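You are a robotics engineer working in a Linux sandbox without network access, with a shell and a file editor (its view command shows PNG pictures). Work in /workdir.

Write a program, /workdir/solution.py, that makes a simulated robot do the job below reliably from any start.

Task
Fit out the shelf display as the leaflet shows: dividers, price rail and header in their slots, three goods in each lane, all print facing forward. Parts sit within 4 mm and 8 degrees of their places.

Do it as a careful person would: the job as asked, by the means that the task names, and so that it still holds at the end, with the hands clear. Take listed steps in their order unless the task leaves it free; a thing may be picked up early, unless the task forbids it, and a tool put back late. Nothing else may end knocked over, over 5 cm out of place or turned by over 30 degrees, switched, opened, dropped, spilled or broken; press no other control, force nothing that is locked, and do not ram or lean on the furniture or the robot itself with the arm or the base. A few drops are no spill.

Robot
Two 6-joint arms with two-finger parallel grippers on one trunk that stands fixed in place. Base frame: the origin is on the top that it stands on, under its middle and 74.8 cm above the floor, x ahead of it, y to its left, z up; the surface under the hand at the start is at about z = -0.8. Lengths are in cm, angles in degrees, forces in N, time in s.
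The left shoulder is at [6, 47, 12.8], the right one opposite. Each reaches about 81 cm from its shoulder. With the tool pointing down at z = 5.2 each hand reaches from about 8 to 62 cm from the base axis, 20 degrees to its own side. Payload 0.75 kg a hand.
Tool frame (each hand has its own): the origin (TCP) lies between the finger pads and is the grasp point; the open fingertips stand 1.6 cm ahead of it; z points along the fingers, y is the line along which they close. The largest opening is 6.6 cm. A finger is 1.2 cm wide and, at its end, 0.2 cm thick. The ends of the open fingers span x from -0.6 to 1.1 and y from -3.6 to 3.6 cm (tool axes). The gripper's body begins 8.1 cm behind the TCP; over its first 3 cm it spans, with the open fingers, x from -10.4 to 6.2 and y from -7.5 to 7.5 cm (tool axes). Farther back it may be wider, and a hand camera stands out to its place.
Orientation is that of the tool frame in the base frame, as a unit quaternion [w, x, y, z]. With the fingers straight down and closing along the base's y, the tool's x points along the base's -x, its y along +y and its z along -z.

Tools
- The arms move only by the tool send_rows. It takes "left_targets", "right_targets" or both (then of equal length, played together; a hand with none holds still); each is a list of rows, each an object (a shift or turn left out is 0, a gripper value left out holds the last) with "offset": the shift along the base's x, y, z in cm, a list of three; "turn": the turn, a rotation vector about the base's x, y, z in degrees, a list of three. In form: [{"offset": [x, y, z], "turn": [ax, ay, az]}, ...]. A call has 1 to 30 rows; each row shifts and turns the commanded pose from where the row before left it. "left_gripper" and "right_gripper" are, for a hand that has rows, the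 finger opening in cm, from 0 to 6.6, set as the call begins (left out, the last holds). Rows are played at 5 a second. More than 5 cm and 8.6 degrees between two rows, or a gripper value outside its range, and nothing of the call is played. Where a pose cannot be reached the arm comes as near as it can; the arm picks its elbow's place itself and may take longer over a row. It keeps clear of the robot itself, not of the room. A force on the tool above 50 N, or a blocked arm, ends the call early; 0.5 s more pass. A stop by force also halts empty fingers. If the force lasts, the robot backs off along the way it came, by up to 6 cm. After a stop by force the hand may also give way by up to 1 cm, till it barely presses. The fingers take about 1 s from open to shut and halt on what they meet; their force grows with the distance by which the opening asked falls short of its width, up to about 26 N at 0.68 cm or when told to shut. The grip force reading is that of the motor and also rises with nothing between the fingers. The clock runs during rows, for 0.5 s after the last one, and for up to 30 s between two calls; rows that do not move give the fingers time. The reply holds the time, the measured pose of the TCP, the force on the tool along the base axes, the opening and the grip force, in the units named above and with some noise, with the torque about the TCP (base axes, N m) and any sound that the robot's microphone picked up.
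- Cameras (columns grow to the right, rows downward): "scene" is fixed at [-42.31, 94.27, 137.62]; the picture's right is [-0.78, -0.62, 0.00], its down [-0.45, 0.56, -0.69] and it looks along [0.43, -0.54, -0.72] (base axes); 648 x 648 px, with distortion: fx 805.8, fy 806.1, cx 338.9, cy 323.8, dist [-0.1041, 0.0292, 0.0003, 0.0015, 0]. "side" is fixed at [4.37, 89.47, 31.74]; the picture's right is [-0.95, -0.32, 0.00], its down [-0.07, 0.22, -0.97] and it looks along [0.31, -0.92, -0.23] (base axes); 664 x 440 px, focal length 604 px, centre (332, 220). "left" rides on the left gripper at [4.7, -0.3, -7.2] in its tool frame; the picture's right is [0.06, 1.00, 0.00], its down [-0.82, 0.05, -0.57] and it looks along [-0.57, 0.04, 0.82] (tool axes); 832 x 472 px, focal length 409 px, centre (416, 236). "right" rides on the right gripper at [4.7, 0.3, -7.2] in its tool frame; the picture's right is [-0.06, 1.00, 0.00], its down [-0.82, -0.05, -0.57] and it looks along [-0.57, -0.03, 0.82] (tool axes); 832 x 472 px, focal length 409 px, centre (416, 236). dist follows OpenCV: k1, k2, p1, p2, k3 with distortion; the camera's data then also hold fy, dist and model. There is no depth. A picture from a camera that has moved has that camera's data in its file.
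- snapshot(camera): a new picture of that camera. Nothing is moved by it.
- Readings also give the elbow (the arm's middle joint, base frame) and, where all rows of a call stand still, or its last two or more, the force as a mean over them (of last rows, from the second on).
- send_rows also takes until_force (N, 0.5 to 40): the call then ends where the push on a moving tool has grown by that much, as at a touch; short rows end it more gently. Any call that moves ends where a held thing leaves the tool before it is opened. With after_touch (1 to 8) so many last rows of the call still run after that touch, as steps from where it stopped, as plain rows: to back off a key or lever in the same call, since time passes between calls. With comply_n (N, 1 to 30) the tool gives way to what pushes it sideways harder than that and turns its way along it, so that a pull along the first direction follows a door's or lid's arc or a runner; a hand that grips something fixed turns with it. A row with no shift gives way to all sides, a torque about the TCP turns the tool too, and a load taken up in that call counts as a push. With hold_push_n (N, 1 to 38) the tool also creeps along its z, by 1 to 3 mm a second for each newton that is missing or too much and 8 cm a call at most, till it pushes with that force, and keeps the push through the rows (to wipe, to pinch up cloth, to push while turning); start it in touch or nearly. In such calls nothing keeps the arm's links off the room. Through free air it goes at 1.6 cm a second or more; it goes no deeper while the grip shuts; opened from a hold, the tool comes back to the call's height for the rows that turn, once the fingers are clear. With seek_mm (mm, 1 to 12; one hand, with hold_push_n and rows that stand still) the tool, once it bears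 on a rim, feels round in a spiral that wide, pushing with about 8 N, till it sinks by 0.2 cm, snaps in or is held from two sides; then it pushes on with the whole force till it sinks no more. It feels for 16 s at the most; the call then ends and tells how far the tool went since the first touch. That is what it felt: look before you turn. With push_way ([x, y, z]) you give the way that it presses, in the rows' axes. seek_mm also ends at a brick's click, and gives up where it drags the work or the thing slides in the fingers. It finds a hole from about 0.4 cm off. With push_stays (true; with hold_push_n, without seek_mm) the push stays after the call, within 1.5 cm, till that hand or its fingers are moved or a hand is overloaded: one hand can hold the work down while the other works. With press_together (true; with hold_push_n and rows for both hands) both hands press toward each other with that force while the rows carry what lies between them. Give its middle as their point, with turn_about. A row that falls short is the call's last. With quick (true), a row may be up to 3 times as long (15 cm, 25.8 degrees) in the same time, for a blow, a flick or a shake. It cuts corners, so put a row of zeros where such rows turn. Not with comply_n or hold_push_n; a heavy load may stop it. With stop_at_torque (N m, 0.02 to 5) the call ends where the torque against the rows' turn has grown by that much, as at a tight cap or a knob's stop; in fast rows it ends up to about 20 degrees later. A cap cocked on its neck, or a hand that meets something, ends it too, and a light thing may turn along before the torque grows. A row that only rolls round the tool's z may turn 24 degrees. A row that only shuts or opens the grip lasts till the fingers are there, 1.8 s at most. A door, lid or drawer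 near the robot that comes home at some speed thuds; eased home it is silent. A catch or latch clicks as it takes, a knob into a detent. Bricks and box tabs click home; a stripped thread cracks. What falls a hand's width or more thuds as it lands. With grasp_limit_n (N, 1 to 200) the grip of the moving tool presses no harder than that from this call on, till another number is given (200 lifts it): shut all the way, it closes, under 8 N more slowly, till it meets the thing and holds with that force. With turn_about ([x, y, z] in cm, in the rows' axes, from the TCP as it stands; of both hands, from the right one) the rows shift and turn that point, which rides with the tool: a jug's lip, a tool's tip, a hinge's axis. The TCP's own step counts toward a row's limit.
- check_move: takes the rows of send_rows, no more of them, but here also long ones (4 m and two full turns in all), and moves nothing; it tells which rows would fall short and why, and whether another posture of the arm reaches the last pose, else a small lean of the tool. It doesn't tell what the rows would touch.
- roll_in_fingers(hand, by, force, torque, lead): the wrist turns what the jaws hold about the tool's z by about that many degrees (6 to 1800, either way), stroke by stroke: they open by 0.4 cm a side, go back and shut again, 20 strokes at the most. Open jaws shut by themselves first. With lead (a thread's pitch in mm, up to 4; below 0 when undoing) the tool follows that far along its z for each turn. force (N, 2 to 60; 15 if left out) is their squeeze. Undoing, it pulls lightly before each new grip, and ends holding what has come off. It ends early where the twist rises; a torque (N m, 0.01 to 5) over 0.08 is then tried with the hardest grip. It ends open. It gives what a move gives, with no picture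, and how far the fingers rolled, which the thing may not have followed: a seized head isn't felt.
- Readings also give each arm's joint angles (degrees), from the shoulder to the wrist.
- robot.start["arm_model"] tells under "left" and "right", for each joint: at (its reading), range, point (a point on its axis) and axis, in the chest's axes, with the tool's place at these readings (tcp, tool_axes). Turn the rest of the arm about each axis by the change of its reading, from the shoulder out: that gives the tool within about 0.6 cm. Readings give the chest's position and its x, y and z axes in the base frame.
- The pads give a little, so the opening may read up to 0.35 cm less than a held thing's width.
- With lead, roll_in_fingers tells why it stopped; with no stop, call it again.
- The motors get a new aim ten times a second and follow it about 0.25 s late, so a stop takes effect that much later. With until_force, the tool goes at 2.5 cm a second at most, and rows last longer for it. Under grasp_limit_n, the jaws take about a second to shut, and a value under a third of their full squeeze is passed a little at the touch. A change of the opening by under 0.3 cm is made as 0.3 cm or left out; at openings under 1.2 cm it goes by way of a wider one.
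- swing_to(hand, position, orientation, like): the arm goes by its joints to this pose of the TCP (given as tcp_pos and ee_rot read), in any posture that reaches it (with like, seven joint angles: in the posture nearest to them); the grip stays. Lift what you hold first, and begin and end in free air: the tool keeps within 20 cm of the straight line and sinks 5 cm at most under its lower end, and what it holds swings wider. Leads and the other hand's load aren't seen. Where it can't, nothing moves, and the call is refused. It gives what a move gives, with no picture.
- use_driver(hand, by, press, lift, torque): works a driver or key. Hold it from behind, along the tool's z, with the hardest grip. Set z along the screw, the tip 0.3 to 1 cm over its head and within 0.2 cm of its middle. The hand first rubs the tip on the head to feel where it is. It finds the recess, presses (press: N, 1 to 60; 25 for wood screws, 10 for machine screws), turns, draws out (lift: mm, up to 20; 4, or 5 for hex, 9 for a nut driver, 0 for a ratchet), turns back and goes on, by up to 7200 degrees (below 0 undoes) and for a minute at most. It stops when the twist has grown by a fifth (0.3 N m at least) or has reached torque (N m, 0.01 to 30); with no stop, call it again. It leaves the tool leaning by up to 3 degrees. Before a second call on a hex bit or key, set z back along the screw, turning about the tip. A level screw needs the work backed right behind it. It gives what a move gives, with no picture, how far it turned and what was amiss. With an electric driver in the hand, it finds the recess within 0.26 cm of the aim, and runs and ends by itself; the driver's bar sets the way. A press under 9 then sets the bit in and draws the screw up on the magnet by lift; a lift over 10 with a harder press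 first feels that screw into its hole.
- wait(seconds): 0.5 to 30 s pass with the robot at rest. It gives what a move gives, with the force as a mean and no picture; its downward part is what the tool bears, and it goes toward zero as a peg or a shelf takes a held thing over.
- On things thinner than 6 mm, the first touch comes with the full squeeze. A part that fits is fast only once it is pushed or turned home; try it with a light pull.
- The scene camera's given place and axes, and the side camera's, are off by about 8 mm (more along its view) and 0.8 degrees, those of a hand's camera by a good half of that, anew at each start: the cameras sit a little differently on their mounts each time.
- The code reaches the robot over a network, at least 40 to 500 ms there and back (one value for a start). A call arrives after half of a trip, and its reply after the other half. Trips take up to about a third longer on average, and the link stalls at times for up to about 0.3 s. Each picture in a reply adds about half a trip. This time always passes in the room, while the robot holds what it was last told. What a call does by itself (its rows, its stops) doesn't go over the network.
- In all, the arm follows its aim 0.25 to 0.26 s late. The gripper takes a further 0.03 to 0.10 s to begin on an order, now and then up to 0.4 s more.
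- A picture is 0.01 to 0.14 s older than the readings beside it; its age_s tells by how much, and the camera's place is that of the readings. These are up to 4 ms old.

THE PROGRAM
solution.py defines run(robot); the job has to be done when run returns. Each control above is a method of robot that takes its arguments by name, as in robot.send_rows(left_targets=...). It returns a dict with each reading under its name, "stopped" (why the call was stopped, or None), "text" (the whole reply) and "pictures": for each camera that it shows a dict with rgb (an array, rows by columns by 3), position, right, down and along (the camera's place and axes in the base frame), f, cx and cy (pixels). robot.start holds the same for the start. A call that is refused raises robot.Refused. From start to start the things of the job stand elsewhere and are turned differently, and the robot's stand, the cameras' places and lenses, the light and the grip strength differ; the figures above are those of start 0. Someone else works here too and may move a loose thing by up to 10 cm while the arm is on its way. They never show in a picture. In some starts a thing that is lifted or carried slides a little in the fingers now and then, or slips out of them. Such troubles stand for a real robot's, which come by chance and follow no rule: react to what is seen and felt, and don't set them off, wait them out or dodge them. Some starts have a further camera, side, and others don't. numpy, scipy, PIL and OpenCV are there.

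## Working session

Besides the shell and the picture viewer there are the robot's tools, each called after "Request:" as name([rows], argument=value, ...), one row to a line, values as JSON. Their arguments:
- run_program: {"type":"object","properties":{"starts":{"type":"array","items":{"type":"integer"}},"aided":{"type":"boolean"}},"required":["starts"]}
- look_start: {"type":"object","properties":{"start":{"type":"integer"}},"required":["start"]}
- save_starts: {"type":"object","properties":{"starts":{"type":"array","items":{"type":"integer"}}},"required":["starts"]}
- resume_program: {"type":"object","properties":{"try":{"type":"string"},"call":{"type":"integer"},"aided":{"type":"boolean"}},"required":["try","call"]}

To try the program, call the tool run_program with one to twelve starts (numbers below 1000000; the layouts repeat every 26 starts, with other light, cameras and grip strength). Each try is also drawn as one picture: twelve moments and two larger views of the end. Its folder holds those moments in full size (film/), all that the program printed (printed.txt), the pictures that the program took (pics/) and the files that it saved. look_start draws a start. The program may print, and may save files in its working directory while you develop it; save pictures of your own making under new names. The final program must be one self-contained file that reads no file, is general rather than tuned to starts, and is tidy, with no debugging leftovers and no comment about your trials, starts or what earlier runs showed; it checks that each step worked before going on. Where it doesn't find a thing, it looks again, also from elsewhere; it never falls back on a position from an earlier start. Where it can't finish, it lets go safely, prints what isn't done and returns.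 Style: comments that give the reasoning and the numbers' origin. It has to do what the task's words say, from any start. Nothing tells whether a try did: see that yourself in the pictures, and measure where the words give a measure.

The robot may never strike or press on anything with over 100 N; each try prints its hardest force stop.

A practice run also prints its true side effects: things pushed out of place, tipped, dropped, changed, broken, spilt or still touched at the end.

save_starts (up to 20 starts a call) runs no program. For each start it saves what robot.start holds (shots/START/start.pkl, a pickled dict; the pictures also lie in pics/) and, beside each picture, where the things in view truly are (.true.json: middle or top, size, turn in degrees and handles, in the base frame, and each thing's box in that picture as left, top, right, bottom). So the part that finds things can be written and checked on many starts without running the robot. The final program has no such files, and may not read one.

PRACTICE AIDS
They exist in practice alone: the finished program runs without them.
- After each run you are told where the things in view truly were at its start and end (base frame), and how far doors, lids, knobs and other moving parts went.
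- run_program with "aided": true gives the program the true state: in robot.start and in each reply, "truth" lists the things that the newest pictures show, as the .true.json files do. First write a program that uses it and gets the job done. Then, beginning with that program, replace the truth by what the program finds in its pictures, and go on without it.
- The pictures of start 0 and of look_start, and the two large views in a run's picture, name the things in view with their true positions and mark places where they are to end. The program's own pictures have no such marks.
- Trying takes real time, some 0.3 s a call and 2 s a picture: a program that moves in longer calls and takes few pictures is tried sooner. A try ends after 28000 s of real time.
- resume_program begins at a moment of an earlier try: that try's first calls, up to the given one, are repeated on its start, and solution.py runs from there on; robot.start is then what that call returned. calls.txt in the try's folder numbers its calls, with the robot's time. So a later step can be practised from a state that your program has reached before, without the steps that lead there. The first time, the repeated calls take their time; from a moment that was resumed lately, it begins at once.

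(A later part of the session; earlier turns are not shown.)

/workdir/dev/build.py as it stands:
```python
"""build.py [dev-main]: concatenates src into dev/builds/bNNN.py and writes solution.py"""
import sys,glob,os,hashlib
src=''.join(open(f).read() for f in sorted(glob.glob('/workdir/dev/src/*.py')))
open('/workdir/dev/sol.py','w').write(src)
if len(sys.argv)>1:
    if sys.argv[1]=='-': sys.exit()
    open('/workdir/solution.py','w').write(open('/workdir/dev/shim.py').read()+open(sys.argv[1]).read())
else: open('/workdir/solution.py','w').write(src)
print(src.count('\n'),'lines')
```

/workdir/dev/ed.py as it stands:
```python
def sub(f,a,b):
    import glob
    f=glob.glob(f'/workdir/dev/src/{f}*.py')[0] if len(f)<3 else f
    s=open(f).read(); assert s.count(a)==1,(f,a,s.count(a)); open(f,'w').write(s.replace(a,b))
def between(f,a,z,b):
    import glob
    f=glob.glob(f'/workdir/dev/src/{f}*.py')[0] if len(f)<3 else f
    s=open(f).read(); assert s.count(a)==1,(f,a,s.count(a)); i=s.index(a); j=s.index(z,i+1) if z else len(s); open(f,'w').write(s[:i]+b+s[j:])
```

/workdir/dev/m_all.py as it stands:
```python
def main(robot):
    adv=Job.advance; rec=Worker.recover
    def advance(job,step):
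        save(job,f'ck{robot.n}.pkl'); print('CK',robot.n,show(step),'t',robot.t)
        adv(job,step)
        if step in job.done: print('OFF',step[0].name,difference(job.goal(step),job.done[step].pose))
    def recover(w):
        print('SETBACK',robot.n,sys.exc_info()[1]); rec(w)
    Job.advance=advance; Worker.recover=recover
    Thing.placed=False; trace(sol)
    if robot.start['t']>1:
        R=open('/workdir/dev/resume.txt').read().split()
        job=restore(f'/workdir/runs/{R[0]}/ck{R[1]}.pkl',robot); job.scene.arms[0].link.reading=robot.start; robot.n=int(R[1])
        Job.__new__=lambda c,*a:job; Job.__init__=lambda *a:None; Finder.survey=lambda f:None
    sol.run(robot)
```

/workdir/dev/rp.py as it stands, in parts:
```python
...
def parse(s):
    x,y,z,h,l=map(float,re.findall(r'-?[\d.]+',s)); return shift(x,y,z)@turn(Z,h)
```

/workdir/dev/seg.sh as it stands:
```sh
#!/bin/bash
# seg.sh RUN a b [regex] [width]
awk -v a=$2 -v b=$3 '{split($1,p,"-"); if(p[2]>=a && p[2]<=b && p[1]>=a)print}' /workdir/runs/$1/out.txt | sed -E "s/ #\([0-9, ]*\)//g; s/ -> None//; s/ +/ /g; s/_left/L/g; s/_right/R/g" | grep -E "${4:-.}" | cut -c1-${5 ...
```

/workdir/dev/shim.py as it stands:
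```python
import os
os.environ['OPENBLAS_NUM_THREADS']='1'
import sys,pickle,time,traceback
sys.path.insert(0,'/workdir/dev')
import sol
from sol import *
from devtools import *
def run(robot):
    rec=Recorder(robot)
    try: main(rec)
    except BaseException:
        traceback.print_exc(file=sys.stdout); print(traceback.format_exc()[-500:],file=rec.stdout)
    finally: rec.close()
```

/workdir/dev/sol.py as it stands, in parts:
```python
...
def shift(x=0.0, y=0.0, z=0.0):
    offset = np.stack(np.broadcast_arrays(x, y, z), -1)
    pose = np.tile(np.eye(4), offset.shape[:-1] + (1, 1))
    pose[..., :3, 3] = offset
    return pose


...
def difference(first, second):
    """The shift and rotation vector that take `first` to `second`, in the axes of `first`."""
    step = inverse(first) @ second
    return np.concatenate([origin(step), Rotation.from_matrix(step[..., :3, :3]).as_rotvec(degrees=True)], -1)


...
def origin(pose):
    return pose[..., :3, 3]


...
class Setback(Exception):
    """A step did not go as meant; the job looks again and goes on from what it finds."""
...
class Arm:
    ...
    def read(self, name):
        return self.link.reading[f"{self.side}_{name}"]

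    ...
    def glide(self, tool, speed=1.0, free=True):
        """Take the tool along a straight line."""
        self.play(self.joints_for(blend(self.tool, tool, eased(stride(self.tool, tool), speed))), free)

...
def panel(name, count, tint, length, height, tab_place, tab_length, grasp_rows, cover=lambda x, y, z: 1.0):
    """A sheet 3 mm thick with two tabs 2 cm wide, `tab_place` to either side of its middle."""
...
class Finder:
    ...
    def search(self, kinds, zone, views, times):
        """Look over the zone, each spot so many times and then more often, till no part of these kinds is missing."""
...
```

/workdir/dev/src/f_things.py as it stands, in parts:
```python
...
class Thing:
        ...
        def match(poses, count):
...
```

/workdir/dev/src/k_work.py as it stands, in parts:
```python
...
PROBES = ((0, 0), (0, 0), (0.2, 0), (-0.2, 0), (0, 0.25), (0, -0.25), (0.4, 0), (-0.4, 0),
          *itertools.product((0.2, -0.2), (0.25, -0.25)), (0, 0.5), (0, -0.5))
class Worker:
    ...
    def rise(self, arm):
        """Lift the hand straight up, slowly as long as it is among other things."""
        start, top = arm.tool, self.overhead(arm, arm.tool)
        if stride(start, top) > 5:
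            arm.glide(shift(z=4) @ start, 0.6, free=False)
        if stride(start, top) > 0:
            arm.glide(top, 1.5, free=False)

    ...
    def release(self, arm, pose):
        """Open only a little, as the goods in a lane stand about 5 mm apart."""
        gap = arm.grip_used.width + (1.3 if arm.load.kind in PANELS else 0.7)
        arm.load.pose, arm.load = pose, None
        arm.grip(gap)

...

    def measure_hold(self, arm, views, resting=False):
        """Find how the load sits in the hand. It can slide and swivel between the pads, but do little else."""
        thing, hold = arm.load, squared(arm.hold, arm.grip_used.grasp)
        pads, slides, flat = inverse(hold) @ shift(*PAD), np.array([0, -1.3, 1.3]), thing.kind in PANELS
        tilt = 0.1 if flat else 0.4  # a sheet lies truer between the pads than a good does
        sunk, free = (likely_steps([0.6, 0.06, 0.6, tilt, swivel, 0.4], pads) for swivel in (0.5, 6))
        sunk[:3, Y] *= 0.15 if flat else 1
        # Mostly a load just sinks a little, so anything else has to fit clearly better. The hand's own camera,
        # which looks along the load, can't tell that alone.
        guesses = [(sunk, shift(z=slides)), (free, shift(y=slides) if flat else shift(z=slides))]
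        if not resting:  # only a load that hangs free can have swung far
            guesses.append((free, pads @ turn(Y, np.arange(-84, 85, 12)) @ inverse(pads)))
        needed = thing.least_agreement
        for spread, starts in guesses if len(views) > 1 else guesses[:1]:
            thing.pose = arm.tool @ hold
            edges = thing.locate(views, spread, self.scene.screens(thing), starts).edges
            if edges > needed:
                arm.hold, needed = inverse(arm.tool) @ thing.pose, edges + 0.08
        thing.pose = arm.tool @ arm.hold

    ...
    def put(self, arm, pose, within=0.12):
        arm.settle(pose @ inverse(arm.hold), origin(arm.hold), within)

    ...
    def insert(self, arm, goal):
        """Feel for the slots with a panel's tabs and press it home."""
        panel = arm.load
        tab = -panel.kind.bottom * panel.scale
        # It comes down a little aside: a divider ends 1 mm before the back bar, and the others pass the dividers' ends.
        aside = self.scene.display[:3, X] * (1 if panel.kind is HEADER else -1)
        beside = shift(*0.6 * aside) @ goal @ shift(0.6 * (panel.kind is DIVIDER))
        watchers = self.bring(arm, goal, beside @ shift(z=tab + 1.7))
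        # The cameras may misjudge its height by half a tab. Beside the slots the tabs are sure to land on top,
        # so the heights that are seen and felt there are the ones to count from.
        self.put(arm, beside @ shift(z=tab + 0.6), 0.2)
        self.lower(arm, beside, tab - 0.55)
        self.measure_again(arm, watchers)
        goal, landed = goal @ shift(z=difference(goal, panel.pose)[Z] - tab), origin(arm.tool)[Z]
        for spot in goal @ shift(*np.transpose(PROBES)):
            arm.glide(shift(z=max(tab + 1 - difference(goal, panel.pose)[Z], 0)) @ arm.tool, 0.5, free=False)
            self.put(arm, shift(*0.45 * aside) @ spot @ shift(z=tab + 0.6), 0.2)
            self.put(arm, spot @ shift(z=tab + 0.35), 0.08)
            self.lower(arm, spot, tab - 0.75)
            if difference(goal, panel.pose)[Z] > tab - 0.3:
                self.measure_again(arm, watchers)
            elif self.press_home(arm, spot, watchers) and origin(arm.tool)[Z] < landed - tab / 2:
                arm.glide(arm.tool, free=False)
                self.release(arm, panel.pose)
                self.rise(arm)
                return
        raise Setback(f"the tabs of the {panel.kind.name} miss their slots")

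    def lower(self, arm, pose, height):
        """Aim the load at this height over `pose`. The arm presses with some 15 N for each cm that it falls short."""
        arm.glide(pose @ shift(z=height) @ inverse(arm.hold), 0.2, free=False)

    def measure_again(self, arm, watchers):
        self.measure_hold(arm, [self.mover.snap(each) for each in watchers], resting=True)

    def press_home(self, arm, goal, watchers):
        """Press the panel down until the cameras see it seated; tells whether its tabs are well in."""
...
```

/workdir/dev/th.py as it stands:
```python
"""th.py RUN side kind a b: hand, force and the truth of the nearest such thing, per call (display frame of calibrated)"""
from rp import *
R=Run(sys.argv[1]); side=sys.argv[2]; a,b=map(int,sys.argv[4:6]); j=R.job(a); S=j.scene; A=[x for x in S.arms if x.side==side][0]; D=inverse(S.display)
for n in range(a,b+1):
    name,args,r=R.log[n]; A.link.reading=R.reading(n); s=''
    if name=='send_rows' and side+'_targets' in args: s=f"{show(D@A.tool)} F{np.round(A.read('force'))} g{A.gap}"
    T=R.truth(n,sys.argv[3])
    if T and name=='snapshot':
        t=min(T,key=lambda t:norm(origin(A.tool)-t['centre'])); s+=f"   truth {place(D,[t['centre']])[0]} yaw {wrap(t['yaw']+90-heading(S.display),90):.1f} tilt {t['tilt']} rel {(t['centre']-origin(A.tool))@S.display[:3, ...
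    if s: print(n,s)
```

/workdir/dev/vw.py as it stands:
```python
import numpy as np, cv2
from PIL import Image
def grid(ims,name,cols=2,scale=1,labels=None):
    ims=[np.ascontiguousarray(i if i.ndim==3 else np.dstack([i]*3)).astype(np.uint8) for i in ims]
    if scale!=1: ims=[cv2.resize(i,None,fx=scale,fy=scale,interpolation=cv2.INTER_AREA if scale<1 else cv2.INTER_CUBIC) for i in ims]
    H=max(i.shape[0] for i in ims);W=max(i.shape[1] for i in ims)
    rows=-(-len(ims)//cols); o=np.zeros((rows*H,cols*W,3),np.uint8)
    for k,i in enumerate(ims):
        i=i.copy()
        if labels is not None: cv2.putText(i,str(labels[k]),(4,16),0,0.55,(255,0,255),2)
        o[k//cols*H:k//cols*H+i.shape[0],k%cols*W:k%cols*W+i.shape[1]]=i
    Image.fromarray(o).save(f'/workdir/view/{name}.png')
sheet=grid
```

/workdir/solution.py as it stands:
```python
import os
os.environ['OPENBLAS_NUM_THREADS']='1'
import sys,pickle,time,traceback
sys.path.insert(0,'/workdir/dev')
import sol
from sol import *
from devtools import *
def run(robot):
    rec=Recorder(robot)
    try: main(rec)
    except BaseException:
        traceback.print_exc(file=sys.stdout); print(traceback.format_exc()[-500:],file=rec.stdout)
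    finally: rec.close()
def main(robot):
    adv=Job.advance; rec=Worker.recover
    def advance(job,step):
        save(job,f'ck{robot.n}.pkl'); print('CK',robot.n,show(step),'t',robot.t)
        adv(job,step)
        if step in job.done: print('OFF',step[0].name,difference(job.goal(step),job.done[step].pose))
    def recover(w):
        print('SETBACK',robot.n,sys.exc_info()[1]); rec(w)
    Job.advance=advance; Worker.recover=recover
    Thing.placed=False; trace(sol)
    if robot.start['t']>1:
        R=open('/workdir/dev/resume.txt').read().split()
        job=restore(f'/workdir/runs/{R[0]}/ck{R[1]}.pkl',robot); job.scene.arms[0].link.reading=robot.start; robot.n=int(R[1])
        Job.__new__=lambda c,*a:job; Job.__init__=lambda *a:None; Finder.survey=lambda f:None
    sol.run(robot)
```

```bash
cd /workdir/dev; ./seg.sh 035_start84 640 800 'close_on|insert|bring' 190; python3 th.py 035_start84 right header 666 800 | cut -c1-150 | awk '!/truth/ || !s[$3 $4 $5]++'
```

```text
 644-645 close_on header<49.23 18.38 3.20 h-5.3 l0.1> [left,<0.00 4.81 16.21 h90.0 l150.0>,0.311,0.444] 
 662-663 close_on header<20.05 -0.00 22.08 h4.6 l2.2> [right,<0.00 -4.87 16.09 h-90.0 l140.0>,0.311,0.444] 
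 665-673 bring right <43.22 -10.26 3.21 h-5.6 l0.0> <43.82 -10.32 8.03 h-5.6 l0.0> -> [left,right] (1.1s)
 665-777 insert right <43.22 -10.26 3.21 h-5.6 l0.0> -> !! Setback('the tabs of the header miss their slots') (6.2s)
 780-785 bring right <43.22 -10.26 3.21 h-5.6 l0.0> <43.82 -10.32 8.03 h-5.6 l0.0> -> [left,right] (1.1s)
 780-800 insert right <43.22 -10.26 3.21 h-5.6 l0.0> (1.7s)
666 <-15.36 3.11 35.94 h-78.7 l142.7> F[2. 4. 3.] g0.21
667 <8.64 -4.82 35.67 h-89.5 l140.1> F[-2. -0. -0.] g0.21
668 <9.29 -5.02 33.83 h-89.0 l140.1> F[5. 3. 3.] g0.21
669 <9.30 -4.89 22.55 h-89.5 l140.3> F[1. 0. 1.] g0.21
672    truth [ 9.23  0.8  13.96] yaw 0.6 tilt 1 rel [-0.07  5.69 -8.59] ft [4.7, 25.6]
674 <9.44 -4.83 21.46 h-90.1 l139.7> F[1. 0. 1.] g0.21
675 <9.65 -4.80 21.06 h-91.3 l138.8> F[ 2. -1.  9.] g0.23
676    truth [ 9.51  0.93 12.56] yaw 0.6 tilt 1 rel [-0.14  5.73 -8.49] ft [3.3, 24.0]
678 <9.64 -4.97 21.95 h-91.7 l139.1> F[ 0. -0.  1.] g0.23
679 <9.20 -5.12 21.62 h-89.9 l140.9> F[-4. -2.  0.] g0.21
680 <9.26 -4.98 21.98 h-90.6 l140.5> F[-1. -1. -0.] g0.21
681 <8.85 -5.01 21.67 h-91.8 l140.5> F[4. 2. 1.] g0.21
682 <8.78 -5.02 21.63 h-90.6 l140.7> F[-4. -3. -0.] g0.21
683 <9.07 -5.06 21.21 h-92.1 l139.6> F[ 1. -2.  7.] g0.23
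684    truth [ 8.95  0.57 12.66] yaw 1.6 tilt 1 rel [-0.12  5.64 -8.55] ft [3.2, 24.3]
686 <9.10 -5.14 22.09 h-91.9 l139.9> F[-0. -1.  1.] g0.23
687 <8.89 -5.04 21.68 h-90.2 l140.8> F[0. 0. 1.] g0.21
688 <8.87 -5.06 21.68 h-90.2 l140.9> F[3. 2. 0.] g0.21
689 <8.79 -4.99 21.69 h-90.2 l140.8> F[ 2.  1. -0.] g0.21
690 <9.07 -5.04 21.26 h-91.1 l139.8> F[ 2. -3. 10.] g0.23
693 <9.10 -5.14 22.05 h-91.6 l140.1> F[-0.  1.  0.] g0.23
694 <9.49 -5.07 21.68 h-89.8 l140.6> F[-4. -3. -1.] g0.21
695 <8.94 -5.00 21.45 h-90.1 l140.7> F[6. 2. 0.] g0.21
696 <9.38 -5.25 21.23 h-92.4 l139.6> F[ 2. -3. 10.] g0.23
697    truth [ 9.17  0.4  12.66] yaw 0.6 tilt 2 rel [-0.21  5.65 -8.57] ft [3.2, 24.3]
699 <9.36 -5.36 22.01 h-92.1 l139.9> F[-0. -1.  1.] g0.23
700 <9.06 -5.24 21.83 h-90.7 l141.4> F[-4. -2.  0.] g0.21
701 <8.59 -5.17 21.62 h-90.0 l141.3> F[5. 2. 1.] g0.21
702 <8.77 -5.18 22.01 h-91.3 l141.2> F[-1. -1.  0.] g0.21
703 <8.69 -5.08 21.68 h-91.0 l141.1> F[2. 1. 1.] g0.21
704 <8.60 -5.19 21.67 h-90.0 l141.1> F[-0.  0. -0.] g0.21
705 <8.84 -5.15 21.38 h-91.4 l140.3> F[ 2. -1.  9.] g0.23
706    truth [ 8.77  0.36 12.76] yaw 0.6 tilt 2 rel [-0.08  5.51 -8.61] ft [3.2, 24.5]
708 <8.87 -5.25 22.01 h-91.3 l140.5> F[-0. -1.  0.] g0.23
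709 <9.22 -4.92 21.70 h-90.2 l140.7> F[-5. -3. -0.] g0.21
710 <8.82 -4.73 21.45 h-89.6 l140.5> F[5. 2. 1.] g0.21
711 <8.82 -4.80 21.58 h-90.6 l140.5> F[ 5.  2. -0.] g0.21
712 <8.79 -4.81 21.56 h-89.9 l140.6> F[-3. -1.  0.] g0.21
713 <9.30 -5.01 21.21 h-91.7 l139.6> F[ 1. -3. 10.] g0.23
714    truth [ 9.05  0.58 12.66] yaw 0.6 tilt 2 rel [-0.25  5.59 -8.54] ft [3.2, 24.3]
716 <9.25 -5.08 21.99 h-91.2 l139.7> F[-0.  0.  0.] g0.23
717 <9.28 -5.51 21.73 h-90.0 l140.9> F[-4. -2.  0.] g0.21
718 <8.76 -5.46 21.54 h-90.1 l141.0> F[ 5.  2. -0.] g0.21
719 <9.20 -5.63 21.26 h-92.4 l139.8> F[ 1. -3. 10.] g0.23
720    truth [ 9.01 -0.02 12.66] yaw 0.6 tilt 2 rel [-0.2  5.6 -8.6] ft [3.2, 24.4]
722 <9.24 -5.69 22.02 h-92.8 l139.9> F[0. 0. 1.] g0.23
723 <9.70 -5.37 21.87 h-90.2 l141.4> F[-5. -2.  1.] g0.21
724 <9.17 -5.21 21.57 h-89.2 l141.2> F[5. 2. 1.] g0.21
725 <9.19 -5.25 21.56 h-89.9 l141.3> F[3. 1. 0.] g0.21
726 <9.52 -5.34 21.30 h-91.6 l140.2> F[ 2. -3. 10.] g0.23
727    truth [ 9.28  0.21 12.66] yaw 0.6 tilt 2 rel [-0.24  5.55 -8.64] ft [3.2, 24.5]
729 <9.48 -5.37 22.09 h-91.7 l140.4> F[ 1.  1. -0.] g0.23
730 <8.80 -5.29 21.90 h-90.3 l141.4> F[5. 2. 1.] g0.21
731 <8.48 -5.27 21.63 h-90.5 l141.3> F[ 4.  1. -0.] g0.21
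732 <8.35 -5.27 21.52 h-89.3 l141.2> F[5. 2. 3.] g0.21
733 <8.41 -5.28 21.54 h-90.2 l141.2> F[-0. -0.  1.] g0.21
734 <8.71 -5.36 21.27 h-91.3 l140.1> F[ 0. -2.  7.] g0.23
735    truth [ 8.58  0.24 12.66] yaw 0.6 tilt 1 rel [-0.13  5.6  -8.61] ft [3.2, 24.4]
737 <8.71 -5.40 22.02 h-91.8 l140.2> F[ 1. -0. -0.] g0.23
738 <9.41 -5.00 21.82 h-90.2 l141.2> F[-4. -2. -0.] g0.21
739 <8.90 -4.96 21.57 h-89.7 l140.9> F[5. 2. 1.] g0.21
740 <8.93 -5.00 21.52 h-89.9 l140.9> F[-1. -1.  0.] g0.21
741 <9.23 -5.01 21.22 h-91.3 l139.9> F[ 2. -3.  9.] g0.23
744 <9.27 -5.06 21.93 h-91.7 l140.1> F[-1. -0. -0.] g0.23
745 <9.45 -5.48 21.68 h-90.9 l140.7> F[-3. -1.  1.] g0.21
746 <9.01 -5.56 21.38 h-90.1 l140.6> F[6. 2. 1.] g0.21
747 <9.21 -5.46 21.17 h-91.6 l139.6> F[ 0. -3.  8.] g0.23
748    truth [ 9.09  0.19 12.56] yaw 0.6 tilt 1 rel [-0.12  5.65 -8.61] ft [3.3, 24.2]
750 <9.18 -5.49 22.00 h-91.2 l139.6> F[-1. -1.  1.] g0.23
751 <8.92 -4.89 21.70 h-90.4 l140.6> F[-4. -3.  0.] g0.21
752 <8.59 -4.98 21.40 h-89.9 l140.5> F[4. 1. 0.] g0.21
753 <8.88 -4.94 21.11 h-91.5 l139.5> F[ 1. -3.  9.] g0.23
754    truth [ 8.73  0.75 12.56] yaw 0.6 tilt 1 rel [-0.15  5.69 -8.55] ft [3.3, 24.1]
756 <8.92 -4.98 22.03 h-91.5 l139.8> F[1. 0. 0.] g0.23
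757 <8.95 -5.38 21.71 h-90.3 l141.0> F[-4. -2.  0.] g0.21
758 <8.62 -5.31 21.58 h-90.7 l141.2> F[6. 2. 0.] g0.21
759 <8.55 -5.46 21.62 h-90.4 l141.1> F[ 5.  2. -1.] g0.21
760 <9.12 -5.70 21.19 h-91.7 l139.9> F[ 1. -3.  9.] g0.23
761    truth [ 8.91 -0.03 12.66] yaw 0.6 tilt 2 rel [-0.21  5.67 -8.53] ft [3.3, 24.3]
763 <9.18 -5.76 22.11 h-91.5 l140.3> F[0. 0. 1.] g0.23
764 <9.25 -4.74 21.80 h-90.0 l141.7> F[-4. -3. -0.] g0.21
765 <8.95 -4.85 21.60 h-90.2 l141.4> F[4. 2. 1.] g0.21
766 <8.87 -4.77 21.71 h-90.4 l141.5> F[ 2.  1. -0.] g0.21
767 <8.80 -4.77 21.53 h-89.7 l141.6> F[3. 2. 1.] g0.21
768 <9.23 -4.94 21.27 h-91.3 l140.5> F[ 2. -3.  9.] g0.23
769    truth [ 8.94  0.67 12.66] yaw 0.6 tilt 2 rel [-0.29  5.61 -8.61] ft [3.2, 24.4]
770    truth [ 9.04  0.68 12.66] yaw 0.6 tilt 2 rel [-0.19  5.62 -8.61] ft [3.2, 24.4]
771 <9.30 -4.94 22.21 h-91.8 l140.7> F[ 0. -0.  0.] g0.23
772 <9.28 -5.80 21.84 h-90.2 l141.8> F[4. 3. 1.] g0.21
773 <8.73 -5.74 21.69 h-90.7 l141.9> F[5. 1. 0.] g0.21
774 <8.72 -5.70 21.61 h-90.5 l142.0> F[-4. -2.  0.] g0.21
775 <9.23 -6.00 21.32 h-91.6 l140.8> F[ 2. -2.  9.] g0.23
776    truth [ 9.05 -0.42 12.66] yaw 0.6 tilt 2 rel [-0.18  5.58 -8.65] ft [3.2, 24.5]
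779 <9.18 -6.00 25.44 h-91.8 l140.6> F[-3. -1.  1.] g0.21
780 <9.30 -5.98 35.20 h-91.9 l140.7> F[-5. -2.  0.] g0.21
781 <9.34 -5.32 34.15 h-90.0 l142.0> F[-4. -3.  0.] g0.21
782 <9.45 -5.12 22.80 h-89.1 l142.0> F[1. 1. 1.] g0.21
784    truth [ 9.37  0.32 14.06] yaw 0.6 tilt 3 rel [-0.07  5.43 -8.73] ft [4.4, 26.0]
786 <9.43 -4.84 21.61 h-90.4 l139.2> F[5. 2. 1.] g0.21
787 <9.45 -4.63 21.00 h-91.1 l138.3> F[-0. -1.  4.] g0.23
788    truth [ 9.4   1.12 12.56] yaw 0.6 tilt 0 rel [-0.05  5.75 -8.44] ft [3.3, 24.0]
790 <9.57 -4.68 22.16 h-92.0 l138.4> F[ 0. -1.  0.] g0.21
791 <9.25 -4.80 21.60 h-90.3 l139.3> F[0. 0. 0.] g0.21
792 <8.91 -4.70 21.35 h-89.8 l139.3> F[6. 2. 1.] g0.21
793 <8.82 -4.72 21.38 h-89.3 l139.2> F[ 3.  2. -1.] g0.21
794 <8.85 -4.64 20.42 h-89.5 l138.7> F[1. 2. 1.] g0.21
795 <8.96 -4.65 17.93 h-91.0 l138.3> F[ 0. -3.  6.] g0.23
796    truth [8.9  1.07 9.46] yaw 0.6 tilt 0 rel [-0.06  5.72 -8.47] ft [0.2, 21.0]
798 <8.93 -4.67 17.95 h-90.3 l138.4> F[-1. -0.  1.] g0.23
799 <8.94 -4.69 18.00 h-90.5 l138.3> F[-2. -0. -2.] g1.64
800 <8.89 -4.73 23.36 h-91.3 l138.2> F[ 0. -1. -3.] g1.64
```

```bash
cd /workdir/dev; ./seg.sh 035_start84 665 800 'locate' 150 | awk 'NR%3!=0' | cut -c1-135; cat > t51.py <<'EOF'
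"""change of the panel's pose by the first measuring under load"""
from rp import *
from collections import defaultdict
rows=defaultdict(list)
for pre in sys.argv[1:]:
  for d in sorted(glob.glob(f'/workdir/runs/{pre}_*')):
    L=open(d+'/out.txt').read().split('\n')
    for i,l in enumerate(L):
        if re.match(r' *\d+-\d+ +bring',l) and re.search('locate (div|pri|hea)',L[i-2]):
            x=next(x for x in L[i:] if 'locate' in x)
            m=re.search(r'locate ([a-z ]+)(<.*?>).*\] (<.*?>)',x); a,b=parse(m[2]),parse(m[3])
            rows[m[1]+l.split()[2]].append(difference(a,b)[[0,1,2,5]])
for k,v in sorted(rows.items()): print(k,len(v),'mean',np.mean(v,0),'sd',np.std(v,0),'max',np.abs(v).max(0))
EOF
python3 t51.py 034 035; sed -n '/def edge_misfits\|def fit(/,/def locate/p' src/f_things.py | head -80
```

```text
 673-673 locate header<43.64 -10.37 7.77 h-5.7 l0.3> [672L,673R] [35] -> [0.697,0.271,0.014,True] <43.62 -10.51 7.82 h-5.8 l0.5> 
 673-673 locate header<43.64 -10.37 7.77 h-5.7 l0.3> [672L,673R] [35] -> [0.690,0.281,0.014,True] <43.60 -10.68 7.68 h-5.5 l0.1> 
 677-677 locate header<44.19 -10.07 6.45 h-6.3 l1.0> [676L,677R] [35] -> [0.541,0.207,0.010,True] <44.21 -9.68 6.31 h-6.4 l1.9> 
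 677-677 locate header<44.19 -10.07 6.45 h-6.3 l1.0> [676L,677R] [35] -> [0.537,0.207,0.010,True] <44.23 -9.70 6.36 h-6.4 l1.4> 
 685-685 locate header<43.70 -10.11 6.39 h-5.9 l1.3> [684L,685R] [35] -> [0.547,0.257,0.015,True] <43.79 -9.91 6.36 h-5.8 l1.5> 
 692-692 locate header<43.59 -10.07 6.34 h-6.2 l1.0> [691L,692R] [35] -> [0.542,0.236,0.013,True] <43.63 -10.12 6.47 h-6.2 l0.7> 
 698-698 locate header<44.01 -10.31 6.46 h-6.7 l1.1> [697L,698R] [35] -> [0.438,0.202,0.011,True] <43.99 -9.98 6.32 h-6.7 l1.6> 
 698-698 locate header<44.01 -10.31 6.46 h-6.7 l1.1> [697L,698R] [35] -> [0.455,0.192,0.011,True] <44.13 -9.59 6.42 h-6.6 l2.0> 
 707-707 locate header<43.41 -10.02 6.40 h-5.9 l1.0> [706L,707R] [35] -> [0.582,0.278,0.015,True] <43.36 -10.51 6.52 h-5.9 l0.5> 
 715-715 locate header<43.90 -9.94 6.43 h-6.6 l1.1> [714L,715R] [35] -> [0.478,0.204,0.011,True] <43.96 -9.77 6.44 h-6.5 l1.4> 
 721-721 locate header<43.82 -10.46 6.47 h-6.8 l1.1> [720L,721R] [35] -> [0.444,0.199,0.011,True] <43.90 -10.25 6.48 h-6.7 l1.6> 
 721-721 locate header<43.82 -10.46 6.47 h-6.8 l1.1> [720L,721R] [35] -> [0.461,0.194,0.011,True] <43.92 -9.95 6.44 h-6.9 l1.6> 
 728-728 locate header<44.10 -10.08 6.48 h-6.5 l1.1> [727L,728R] [35] -> [0.500,0.186,0.010,True] <44.12 -10.04 6.49 h-6.5 l1.1> 
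 736-736 locate header<43.27 -9.99 6.52 h-6.2 l1.2> [735L,736R] [35] -> [0.531,0.239,0.014,True] <43.35 -10.14 6.47 h-6.3 l1.0> 
 743-743 locate header<43.80 -9.77 6.43 h-6.0 l1.2> [742L,743R] [35] -> [0.571,0.243,0.013,True] <43.82 -9.90 6.50 h-6.1 l0.8> 
 743-743 locate header<43.80 -9.77 6.43 h-6.0 l1.2> [742L,743R] [35] -> [0.574,0.236,0.013,True] <43.82 -10.01 6.51 h-6.0 l0.5> 
 749-749 locate header<43.76 -10.27 6.49 h-6.1 l1.1> [748L,749R] [35] -> [0.567,0.240,0.013,True] <43.80 -10.39 6.44 h-6.2 l0.9> 
 755-755 locate header<43.48 -9.69 6.39 h-6.2 l1.2> [754L,755R] [35] -> [0.522,0.240,0.015,True] <43.55 -9.57 6.33 h-6.2 l1.7> 
 762-762 locate header<43.66 -10.48 6.36 h-6.7 l1.2> [761L,762R] [35] -> [0.469,0.190,0.011,True] <43.73 -10.26 6.39 h-6.7 l1.7> 
 762-762 locate header<43.66 -10.48 6.36 h-6.7 l1.2> [761L,762R] [35] -> [0.488,0.190,0.012,True] <43.73 -10.01 6.41 h-6.8 l2.0> 
 770-770 locate header<43.82 -9.67 6.40 h-6.4 l1.1> [769L,770R] [35] -> [0.491,0.207,0.012,True] <43.89 -9.58 6.47 h-6.4 l1.0> 
 777-777 locate header<43.74 -10.71 6.42 h-6.6 l1.2> [776L,777R] [35] -> [0.491,0.198,0.011,True] <43.86 -10.65 6.46 h-6.5 l1.4> 
 785-785 locate header<43.77 -10.09 7.82 h-5.7 l0.4> [784L,785R] [35] -> [0.443,0.638,0.020,True] <43.78 -10.54 7.90 h-5.3 l1.0> 
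 785-785 locate header<43.77 -10.09 7.82 h-5.7 l0.4> [784L,785R] [35] -> [0.704,0.659,0.014,True] <43.64 -11.37 7.98 h-5.7 l2.7> 
 789-789 locate header<44.00 -9.90 6.49 h-5.6 l1.1> [788L,789R] [35] -> [0.645,0.649,0.011,True] <44.01 -10.01 6.40 h-5.7 l0.9> 
 789-789 locate header<44.00 -9.90 6.49 h-5.6 l1.1> [788L,789R] [35] -> [0.668,0.646,0.009,True] <43.95 -10.06 6.43 h-5.8 l0.6> 
 797-797 locate header<43.49 -9.99 3.33 h-5.6 l0.9> [796L,797R] [35] -> [0.721,0.620,0.001,True] <43.48 -9.99 3.41 h-5.7 l0.8> 
dividerleft 52 mean [-0.01 -0.01 -0.01 -0.04] sd [0.02 0.03 0.06 0.14] max [0.08 0.11 0.32 0.5 ]
dividerright 29 mean [-0.   -0.    0.02 -0.02] sd [0.02 0.03 0.05 0.11] max [0.06 0.07 0.13 0.3 ]
headerleft 16 mean [-0.04  0.05 -0.01  0.12] sd [0.07 0.07 0.04 0.15] max [0.26 0.22 0.11 0.5 ]
headerright 5 mean [-0.04  0.01 -0.09 -0.14] sd [0.04 0.21 0.03 0.14] max [0.09 0.39 0.14 0.4 ]
price railright 21 mean [ 0.01 -0.01 -0.05 -0.08] sd [0.03 0.04 0.06 0.22] max [0.1  0.08 0.16 0.8 ]
    def fit(self, views, spread, screens):
        """Move the thing's edges onto those in the views. Gives how well they agree, from 0 to 1."""
        prior, step, agreement = self.pose, np.zeros(6), 0.0
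        for reach, width in ((2.2, 1), (1.5, 0.7), (0.4, 0.1)):  # from coarse to fine
            found = [each for view in views if (each := self.edge_merits(view, spread, screens, reach))]

            def merits(steps):
                for merit, slopes in found:
                    count, length = merit.shape
                    columns = np.clip((steps - step) @ slopes + length / 2, 0, length - 1)
                    yield merit[np.arange(count), columns.astype(int)]

            if found:
                # Neighbouring points err alike, so a view counts for little more with many of them than with few.
                best = climb(lambda steps: sum(80 * each.sum(-1) / (each.shape[-1] + 40) for each in merits(steps))
                             - (steps**2).sum(-1) / 2, step, width)
                agreement, step = np.concatenate(list(merits(best))).mean(), best
                self.pose = prior @ motion(step @ spread)
        return agreement

    def locate(self, views, spread, screens, starts=shift([0])):
```

```bash
cd /workdir/dev; cat > e19.py <<'EOF'
from ed import *
between('k','''        # The cameras may misjudge its height by half a tab.''','''        raise Setback(f"the tabs of the''','''        # The cameras may misjudge its height by half a tab. Beside the slots the tabs are sure to land on top,
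        # so the height that is felt there is the one to count from.
        self.put(arm, beside @ shift(z=tab + 0.6), 0.2)
        self.lower(arm, beside, tab - 0.55)
        goal, landed = goal @ shift(z=difference(goal, panel.pose)[Z] - tab), origin(arm.tool)[Z]
        for misses, spot in enumerate(goal @ shift(*np.transpose(PROBES))):
            arm.glide(shift(z=max(tab + 1 - difference(goal, panel.pose)[Z], 0)) @ arm.tool, 0.5, free=False)
            self.put(arm, shift(*0.45 * aside) @ spot @ shift(z=tab + 0.6), 0.2)
            if misses:  # they may have changed the hold, which shows truly only once the arm no longer presses
                self.measure_again(arm, watchers)
            self.put(arm, spot @ shift(z=tab + 0.35), 0.08)
            self.lower(arm, spot, tab - 0.75)
            if (difference(goal, panel.pose)[Z] < tab - 0.3 and self.press_home(arm, spot, watchers)
                    and origin(arm.tool)[Z] < landed - tab / 2):
                arm.glide(arm.tool, free=False)
                self.release(arm, panel.pose)
                self.rise(arm)
                return
''')
sub('k','''    def measure_hold(self, arm, views, resting=False):''','''    def measure_hold(self, arm, views, carried=True):''')
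sub('k','''        if not resting:  # only a load that hangs free can have swung far''','''        if carried:  # only on the way can it have swung far''')
sub('k','''watchers], resting=True)''','''watchers], carried=False)''')
EOF
PYTHONPATH=. python3 e19.py; sed -n '/def insert/,/def lower/p' src/k_work.py; grep -E "CK.*box|OFF box" ../runs/035_start88/out.txt; ./seg.sh 035_start88 500 915 'locate box<3[45]\.[0-9]+ -[56]' 150; cat jd.py | head -40
```

```text
    def insert(self, arm, goal):
        """Feel for the slots with a panel's tabs and press it home."""
        panel = arm.load
        tab = -panel.kind.bottom * panel.scale
        # It comes down a little aside: a divider ends 1 mm before the back bar, and the others pass the dividers' ends.
        aside = self.scene.display[:3, X] * (1 if panel.kind is HEADER else -1)
        beside = shift(*0.6 * aside) @ goal @ shift(0.6 * (panel.kind is DIVIDER))
        watchers = self.bring(arm, goal, beside @ shift(z=tab + 1.7))
        # The cameras may misjudge its height by half a tab. Beside the slots the tabs are sure to land on top,
        # so the height that is felt there is the one to count from.
        self.put(arm, beside @ shift(z=tab + 0.6), 0.2)
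        self.lower(arm, beside, tab - 0.55)
        goal, landed = goal @ shift(z=difference(goal, panel.pose)[Z] - tab), origin(arm.tool)[Z]
        for misses, spot in enumerate(goal @ shift(*np.transpose(PROBES))):
            arm.glide(shift(z=max(tab + 1 - difference(goal, panel.pose)[Z], 0)) @ arm.tool, 0.5, free=False)
            self.put(arm, shift(*0.45 * aside) @ spot @ shift(z=tab + 0.6), 0.2)
            if misses:  # they may have changed the hold, which shows truly only once the arm no longer presses
                self.measure_again(arm, watchers)
            self.put(arm, spot @ shift(z=tab + 0.35), 0.08)
            self.lower(arm, spot, tab - 0.75)
            if (difference(goal, panel.pose)[Z] < tab - 0.3 and self.press_home(arm, spot, watchers)
                    and origin(arm.tool)[Z] < landed - tab / 2):
                arm.glide(arm.tool, free=False)
                self.release(arm, panel.pose)
                self.rise(arm)
                return
        raise Setback(f"the tabs of the {panel.kind.name} miss their slots")

    def lower(self, arm, pose, height):
CK 353 [box,5.130,-6.600,0,0] t 741.5
CK 366 [box,5.130,-6.600,0,0] t 771.9
CK 380 [box,5.130,-6.600,0,0] t 800.8
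CK 397 [box,5.130,-6.600,0,0] t 833.8
OFF box [0.16 0.06 0.03 0.   0.01 0.46]
CK 481 [box,0.000,-6.600,0,0] t 1043.1
CK 501 [box,0.000,-6.600,0,0] t 1090.8
CK 516 [box,0.000,-6.600,0,0] t 1126.4
CK 543 [box,0.000,-6.600,0,0] t 1178.0
CK 563 [box,0.000,-6.600,0,0] t 1217.4
OFF box [ 0.04  0.25 -0.   -0.    0.01 -1.05]
CK 674 [box,-5.130,-6.600,0,0] t 1476.0
CK 688 [box,-5.130,-6.600,0,0] t 1508.4
CK 704 [box,-5.130,-6.600,0,0] t 1544.6
CK 725 [box,-5.130,-6.600,0,0] t 1591.5
CK 744 [box,-5.130,-6.600,0,0] t 1629.9
OFF box [ 0.02  0.24  0.06  0.   -0.   -0.09]
 526-526 locate box<34.48 -6.17 0.99 h8.8 l0.0> [522R,526R] [35] -> [0.532,0.500,0.059,True] <34.66 -6.05 1.16 h11.7 l0.0> 
 549-549 locate box<34.23 -6.14 0.97 h7.7 l0.0> [547R,549R] [35] -> [0.598,0.496,0.109,True] <34.37 -5.89 1.10 h8.6 l0.0> 
 568-568 locate box<34.39 -6.16 0.96 h8.3 l0.0> [566R,568R] [35] -> [0.677,0.499,0.055,True] <34.48 -5.92 0.98 h7.7 l0.0> 
 607-607 locate box<34.48 -5.92 0.98 h7.7 l0.0> [603L,607L] [35] -> [0.631,0.420,-0.100,True] <34.47 -5.95 0.98 h7.8 l0.0> 
 635-635 locate box<34.48 -5.92 0.98 h7.7 l0.0> [630L,635L] [35] -> [0.582,0.417,-0.023,True] <34.51 -5.89 0.95 h7.7 l0.0> 
 674-674 locate box<34.48 -5.92 0.98 h7.7 l0.0> [670L,674L] [35] -> [0.554,0.361,0.150,True] <34.45 -5.89 0.95 h7.7 l0.0> 
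 709-709 locate box<34.48 -5.92 0.98 h7.7 l0.0> [707R,709R] [35] -> [0.596,0.584,0.000,True] <34.47 -5.91 0.98 h7.7 l0.0> 
 730-730 locate box<34.48 -5.92 0.98 h7.7 l0.0> [728R,730R] [35] -> [0.546,0.599,-0.001,True] <34.54 -6.00 1.03 h6.6 l0.0> 
 749-749 locate box<34.48 -5.92 0.98 h7.7 l0.0> [747R,749R] [35] -> [0.568,0.483,-0.002,True] <34.49 -5.87 1.00 h7.7 l0.0> 
 796-796 locate box<34.48 -5.92 0.98 h7.7 l0.0> [791L,796L] [35] -> [0.545,0.402,-0.040,True] <34.48 -5.90 0.98 h7.9 l0.0> 
 846-846 locate box<34.48 -5.92 0.98 h7.7 l0.0> [844R,846R] [35] -> [0.621,0.503,-0.000,True] <34.47 -5.91 1.01 h7.6 l0.0> 
 912-912 locate box<34.48 -5.92 0.98 h7.7 l0.0> [910L,912L] [35] -> [0.508,0.297,-0.007,True] <34.45 -5.88 0.98 h8.1 l0.0> 
"""jd.py PREFIX: judge runs by the truth in their logs (aided), list setbacks"""
from rp import *
import collections
for d in sorted(glob.glob(f'/workdir/runs/{sys.argv[1]}_*'),key=lambda d:int(d.split('start')[-1].split('_')[0])):
    if not os.path.exists(d+'/log.pkl'): print(d,'no log'); continue
    R=Run(os.path.basename(d)); out=open(d+'/out.txt').read(); s=''
    if R.cks and 'fitted out' in out and R.log[max(R.log)][2].get('truth') is not None:
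        j=R.job(9999); S=j.scene; P=[];Q=[];A=[];K=[]
        for st in STEPS:
            g=j.goal(st); c=place(g,[[0,0,(st[0].bottom+st[0].height)/2*S.scale]])[0]
            for n in sorted(R.log,reverse=True):
                T=[t for t in R.truth(n,st[0].name) if norm(c-t['centre'])<2.2]
                if T: break
            P.append(c);Q.append(T[0]['centre']);A.append(max(abs(wrap(T[0]['yaw']+90-heading(g))),T[0]['tilt'])); K.append(st[0])
        P=np.array(P);Q=np.array(Q); pan=np.array([k in PANELS for k in K])
        G=motion(least_squares(lambda x:((place(motion(x),P)-Q)*np.where(pan[:,None],1,[0,0,1])).ravel(),np.zeros(6),loss='cauchy',f_scale=.07).x)
        E=norm(place(G,P)-Q,axis=1); k=np.argsort(-E)[:3]
        s='worst '+' '.join(f'{K[i].name[:3]}{i}:{E[i]:.2f}' for i in k) + str(((Q-place(G,P))[k[0]]@S.display[:3,:3]).round(2))+f' ang {max(A):.0f}({K[int(np.argmax(A))].name[:3]})'
    notes=collections.Counter(); first={}
    for n,(name,a,r) in R.log.items():
        for l in r['text'].split('\n'):
            if l and not re.match(r'(t:|left_|right_|chest|.*joints allow|taken|hardest|stops so|heard: .*click)',l):
                k=re.sub(r'.*\(row \d+: |; short.*|; the comm.*|stopped in row \d+','',l)[:80]; notes[k]+=1; first.setdefault(k,n)
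    sb=collections.defaultdict(list)
    for n,w in re.findall(r'^SETBACK (\d+) (.{0,60})',out,re.M): sb[w].append(int(n))
    print('==',os.path.basename(d),'DONE' if 'fitted out' in out else 'CRASH' if 'Traceback' in out else 'FAIL',s,re.findall(r'^calls \d+',out,re.M))
    for w,n in sb.items(): print('    SB',w,n[:4],len(n) if len(n)>4 else '')
    for w,n in notes.items(): print('    note',first[w],w,n)
```

```bash
cd /workdir/dev; ./seg.sh 035_start88 500 563 'close_on|put|fit|lower|release|nudge' 170;  python3 th.py 035_start88 right box 508 568 | cut -c1-130 | grep -v "^... <[^>]* [2-9][0-9]\.[0-9]* h"
```

```text
 507-508 put right <33.98 -6.33 6.79 h8.8 l0.0> 0.200 
 508-510 put right <34.38 -6.27 4.49 h8.8 l0.0> 
 510-511 put right <34.38 -6.27 1.79 h8.8 l0.0> 0.500 
 511-512 put right <34.48 -6.17 1.39 h8.8 l0.0> 
 512-513 lower right <34.48 -6.17 0.99 h8.8 l0.0> -0.150 
 513-514 release right <34.48 -6.17 0.99 h8.8 l0.0> 
 530-530 fit box<34.66 -6.05 1.16 h11.7 l0.0> [530R] [35] -> 0.308 <34.41 -6.04 1.14 h10.7 l0.0> 
 534-535 close_on box<34.41 -6.04 1.14 h10.7 l0.0> [right,<-0.47 0.00 7.58 h180.0 l170.0>,4.954,0.000] 
 535-539 put right <34.23 -6.14 1.37 h7.7 l0.0> 
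 539-540 lower right <34.23 -6.14 0.97 h7.7 l0.0> -0.150 
 540-541 release right <34.23 -6.14 0.97 h7.7 l0.0> 
 526-543 nudge box<34.66 -6.05 1.16 h11.7 l0.0> [right,<-0.47 0.00 7.58 h180.0 l170.0>,4.954,0.000] <34.48 -6.17 0.99 h8.8 l0.0> 
 553-553 fit box<34.37 -5.89 1.10 h8.6 l0.0> [553R] [35] -> 0.408 <34.28 -5.89 1.07 h8.1 l0.0> 
 557-558 close_on box<34.28 -5.89 1.07 h8.1 l0.0> [right,<-0.47 0.00 7.58 h180.0 l170.0>,4.954,0.000] 
 558-559 put right <34.39 -6.16 1.36 h8.3 l0.0> 
 559-560 lower right <34.39 -6.16 0.96 h8.3 l0.0> -0.150 
 560-561 release right <34.39 -6.16 0.96 h8.3 l0.0> 
 549-563 nudge box<34.37 -5.89 1.10 h8.6 l0.0> [right,<-0.47 0.00 7.58 h180.0 l170.0>,4.954,0.000] <34.48 -6.17 0.99 h8.8 l0.0> 
508 <-0.94 -6.32 13.77 h-175.9 l169.6> F[-3. -4. -2.] g4.83
509 <-0.57 -6.32 11.44 h-172.4 l169.4> F[-0.  1.  0.] g4.83
510 <-0.57 -6.31 11.20 h-176.9 l169.8> F[-1. -1.  0.] g4.83
511 <-0.41 -6.38 8.59 h-178.6 l169.4> F[-0.  0.  2.] g4.83
512 <-0.48 -6.22 8.12 h-175.6 l169.8> F[-0.  1.  1.] g4.83
513 <-0.28 -6.23 7.68 h-177.4 l169.4> F[1. 2. 6.] g4.83
514 <-0.28 -6.23 7.68 h-177.5 l169.3> F[-1. -0.  1.] g5.63
515 <-0.30 -6.26 11.74 h-177.6 l169.3> F[ 0. -0. -2.] g5.63
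516 <-0.27 -6.17 15.63 h-178.7 l169.4> F[-1.  0. -3.] g5.63
517 <-0.32 -6.19 15.68 h-179.8 l169.5> F[-0. -1. -2.] g6.59
521 <-9.08 -9.05 19.16 h-151.7 l134.0> F[-1.  2.  1.] g6.59
522    truth [ 0.54 -6.2   4.91] yaw 0.2 tilt 0 rel [  9.62   2.85 -14.24] ft [1.2, 10.7]
526    truth [ 5.39 -6.24  4.91] yaw 0.2 tilt 0 rel [  2.1   11.17 -15.25] ft [1.2, 10.7]
528 <-0.25 -6.35 15.64 h-175.5 l170.1> F[-2. -4. -2.] g6.59
529 <-0.20 -6.25 13.12 h-178.0 l170.2> F[0. 0. 1.] g6.59
530    truth [ 0.54 -6.2   4.91] yaw 0.2 tilt 0 rel [ 0.74  0.05 -8.21] ft [1.2, 10.7]
531 <-0.54 -6.09 12.14 h-178.2 l170.0> F[2. 2. 1.] g6.59
532 <-0.62 -6.15 7.73 h179.4 l170.2> F[-0.  1.  1.] g6.59
533 <-0.64 -6.16 7.58 h-179.3 l170.1> F[ 0.  2. -1.] g6.59
534 <-0.53 -6.06 7.80 h-176.8 l170.0> F[ 0. -1. -1.] g6.59
535 <-0.49 -6.01 8.00 h-176.8 l170.0> F[-1. -1. -1.] g4.85
536 <-0.77 -6.38 8.05 h172.9 l170.1> F[ 1.  1. -1.] g4.85
537 <-0.67 -6.02 8.31 h-177.9 l170.1> F[-0. -0. -2.] g4.85
538 <-0.67 -6.33 8.07 h176.8 l170.0> F[ 3.  4. -1.] g4.85
539 <-0.73 -6.12 8.24 h-177.6 l170.3> F[-1. -2. -1.] g4.85
540 <-0.71 -6.09 8.01 h-179.4 l169.8> F[0. 0. 3.] g4.85
541 <-0.74 -6.13 7.74 h179.4 l170.0> F[-0.  0.  1.] g5.65
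542 <-0.82 -6.08 11.70 h-176.6 l170.1> F[ 1.  0. -2.] g5.65
543 <-0.73 -6.14 15.82 h179.2 l169.9> F[-1. -0. -2.] g5.65
544 <-0.75 -6.17 15.82 h177.9 l169.9> F[ 0.  0. -2.] g6.59
547    truth [ 0.27 -5.96  4.91] yaw -1.8 tilt 0 rel [ 14.07   0.9  -15.31] ft [1.2, 10.7]
548 <1.92 -16.09 19.59 h-90.5 l146.1> F[-3. -2. -1.] g6.59
549    truth [ 0.27 -5.96  4.91] yaw -1.8 tilt 0 rel [ -1.64  10.13 -14.68] ft [1.2, 10.7]
550 <1.92 -16.09 19.59 h-90.5 l146.1> F[-3. -1.  0.] g6.59
551 <-0.56 -6.10 15.74 h179.1 l169.6> F[-3. -4. -1.] g6.59
552 <-0.51 -6.02 12.98 h177.9 l169.7> F[-0.  0.  1.] g6.59
553    truth [ 0.27 -5.96  4.91] yaw -1.8 tilt 0 rel [ 0.78  0.06 -8.07] ft [1.2, 10.7]
554 <-0.50 -6.00 12.11 h-179.5 l169.8> F[0. 1. 2.] g6.59
555 <-0.48 -6.01 7.56 h178.0 l169.8> F[-0. -1.  1.] g6.59
556 <-0.47 -6.05 7.75 h178.0 l169.9> F[ 2.  2. -1.] g6.59
557 <-0.54 -5.95 7.72 h179.2 l169.7> F[ 2.  1. -0.] g6.59
558 <-0.54 -5.95 7.72 h179.2 l169.7> F[0. 1. 2.] g4.83
559 <-0.51 -6.25 8.06 h179.3 l169.9> F[ 3.  5. -1.] g4.83
560 <-0.44 -6.18 7.69 h-177.2 l169.5> F[-1.  1.  6.] g4.83
561 <-0.44 -6.17 7.69 h-177.2 l169.5> F[-0. -0. -0.] g5.63
562 <-0.37 -6.10 11.99 h-175.1 l169.2> F[ 0.  0. -2.] g5.63
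563 <-0.46 -6.18 15.85 h-176.3 l169.3> F[ 0.  0. -2.] g5.63
564 <-0.42 -6.13 16.07 h-171.8 l169.0> F[ 2.  3. -1.] g6.59
566    truth [ 0.36 -6.07  4.91] yaw -0.8 tilt 0 rel [ 10.57   2.45 -22.68] ft [1.2, 10.7]
568    truth [ 0.36 -6.07  4.91] yaw -0.8 tilt 0 rel [  0.4   16.4  -15.62] ft [1.2, 10.7]
```

```bash
cd /workdir/dev; cat > t52.py <<'EOF'
"""sequence of measured offsets after each landing of a good, and the readings' own offset at the release"""
from rp import *
seqs=[];pairs=[]
for pre in sys.argv[1:]:
  for d in sorted(glob.glob(f'/workdir/runs/{pre}_*')):
    L=open(d+'/out.txt').read().split('\n'); cur=[]
    for l in L:
        m=re.match(r' *\d+-\d+ +nudge (\w+)(<.*?>) \[.*?\] (<.*?>)',l)
        if m: cur.append(difference(parse(m[3]),parse(m[2]))[[0,1,5]])
        m=re.match(r'OFF (box|can|bottle) \[(.*)\]',l)
        if m:
            cur.append(np.array(m[2].split(),float)[[0,1,5]]); seqs.append((d[14:],m[1],cur)); cur=[]
print(np.bincount([len(s[2]) for s in seqs]))
for s in seqs:
    if len(s[2])>2: print(s[0],s[1],*[x.round(2) for x in s[2]])
A=np.array([(a,b) for s in seqs for a,b in zip(s[2],s[2][1:])])
print('n',len(A),'regress',[(A[:,0,k]@A[:,1,k]/(A[:,0,k]@A[:,0,k])).round(2) for k in range(3)],'rms before',np.sqrt((A[:,0]**2).mean(0)),'after',np.sqrt((A[:,1]**2).mean(0)))
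F=np.array([s[2][0] for s in seqs]); print('first: mean',F.mean(0),'sd',F.std(0))
EOF
python3 t52.py 033 034 035
```

```text
[  0 211  59  13   2]
033_start60 box [-0.18  0.18  3.5 ] [ 0.22  0.09 -2.  ] [ 0.03 -0.03 -1.12]
033_start62 box [ 0.17  0.08 -1.5 ] [-0.06  0.31  2.4 ] [ 0.08  0.06 -0.85]
033_start66 box [0.16 0.21 0.8 ] [ 0.27  0.05 -1.8 ] [-0.1  -0.    1.53]
033_start66 can [0.18 0.28 0.6 ] [-0.06  0.27 -0.1 ] [-0.22 -0.17  0.5 ] [ 0.06 -0.15 -0.37]
033_start70 box [-0.22  0.19  4.1 ] [ 0.29  0.11 -3.6 ] [ 0.02 -0.1  -0.41]
034_start69 bottle [-0.11  0.08 -7.  ] [-0.01  0.13  6.3 ] [ 0.01  0.12 -3.14]
034_start74 can [-0.14 -0.12  6.1 ] [-0.26  0.22 -0.4 ] [0.15 0.17 0.91]
034_start75 can [0.24 0.01 0.6 ] [-0.1   0.33 -2.  ] [ 0.12  0.09 -0.59]
034_start75 bottle [-0.03 -0.14  6.2 ] [ 0.04 -0.26 -5.4 ] [ 0.23 -0.15  0.6 ] [-0.07 -0.02 -0.39]
035_start80 box [0.19 0.13 1.7 ] [0.2  0.13 1.9 ] [ 0.25  0.01 -2.13]
035_start80 bottle [ 0.24 -0.1  -7.2 ] [-0.11  0.04  5.  ] [-0.04 -0.17 -0.42]
035_start82 bottle [ 0.17  0.12 -0.1 ] [ 0.26 -0.13  2.5 ] [0.05 0.01 0.09]
035_start88 box [0.2  0.09 2.9 ] [-0.07  0.29 -0.2 ] [ 0.04  0.25 -1.05]
035_start88 box [-0.13  0.13  4.3 ] [ 0.14  0.31 -2.5 ] [ 0.02  0.24 -0.09]
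035_start95 can [0.23 0.08 0.9 ] [-0.2 -0.2  0.5] [ 0.03 -0.04  0.87]
n 91 regress [np.float64(-0.07), np.float64(0.1), np.float64(-0.4)] rms before [0.17 0.19 2.55] after [0.11 0.13 1.84]
first: mean [0.03 0.05 0.11] sd [0.1  0.11 1.53]
```

```bash
cd /workdir/dev; PYTHONPATH=. python3 -c "
from ed import *
sub('l','0.1 * self.misses[step]','0.05 * self.misses[step]')"; rm -rf ../runs/*/pics; python3 build.py m_all.py; grep -c . ../solution.py
```

```text
2351 lines
28
```

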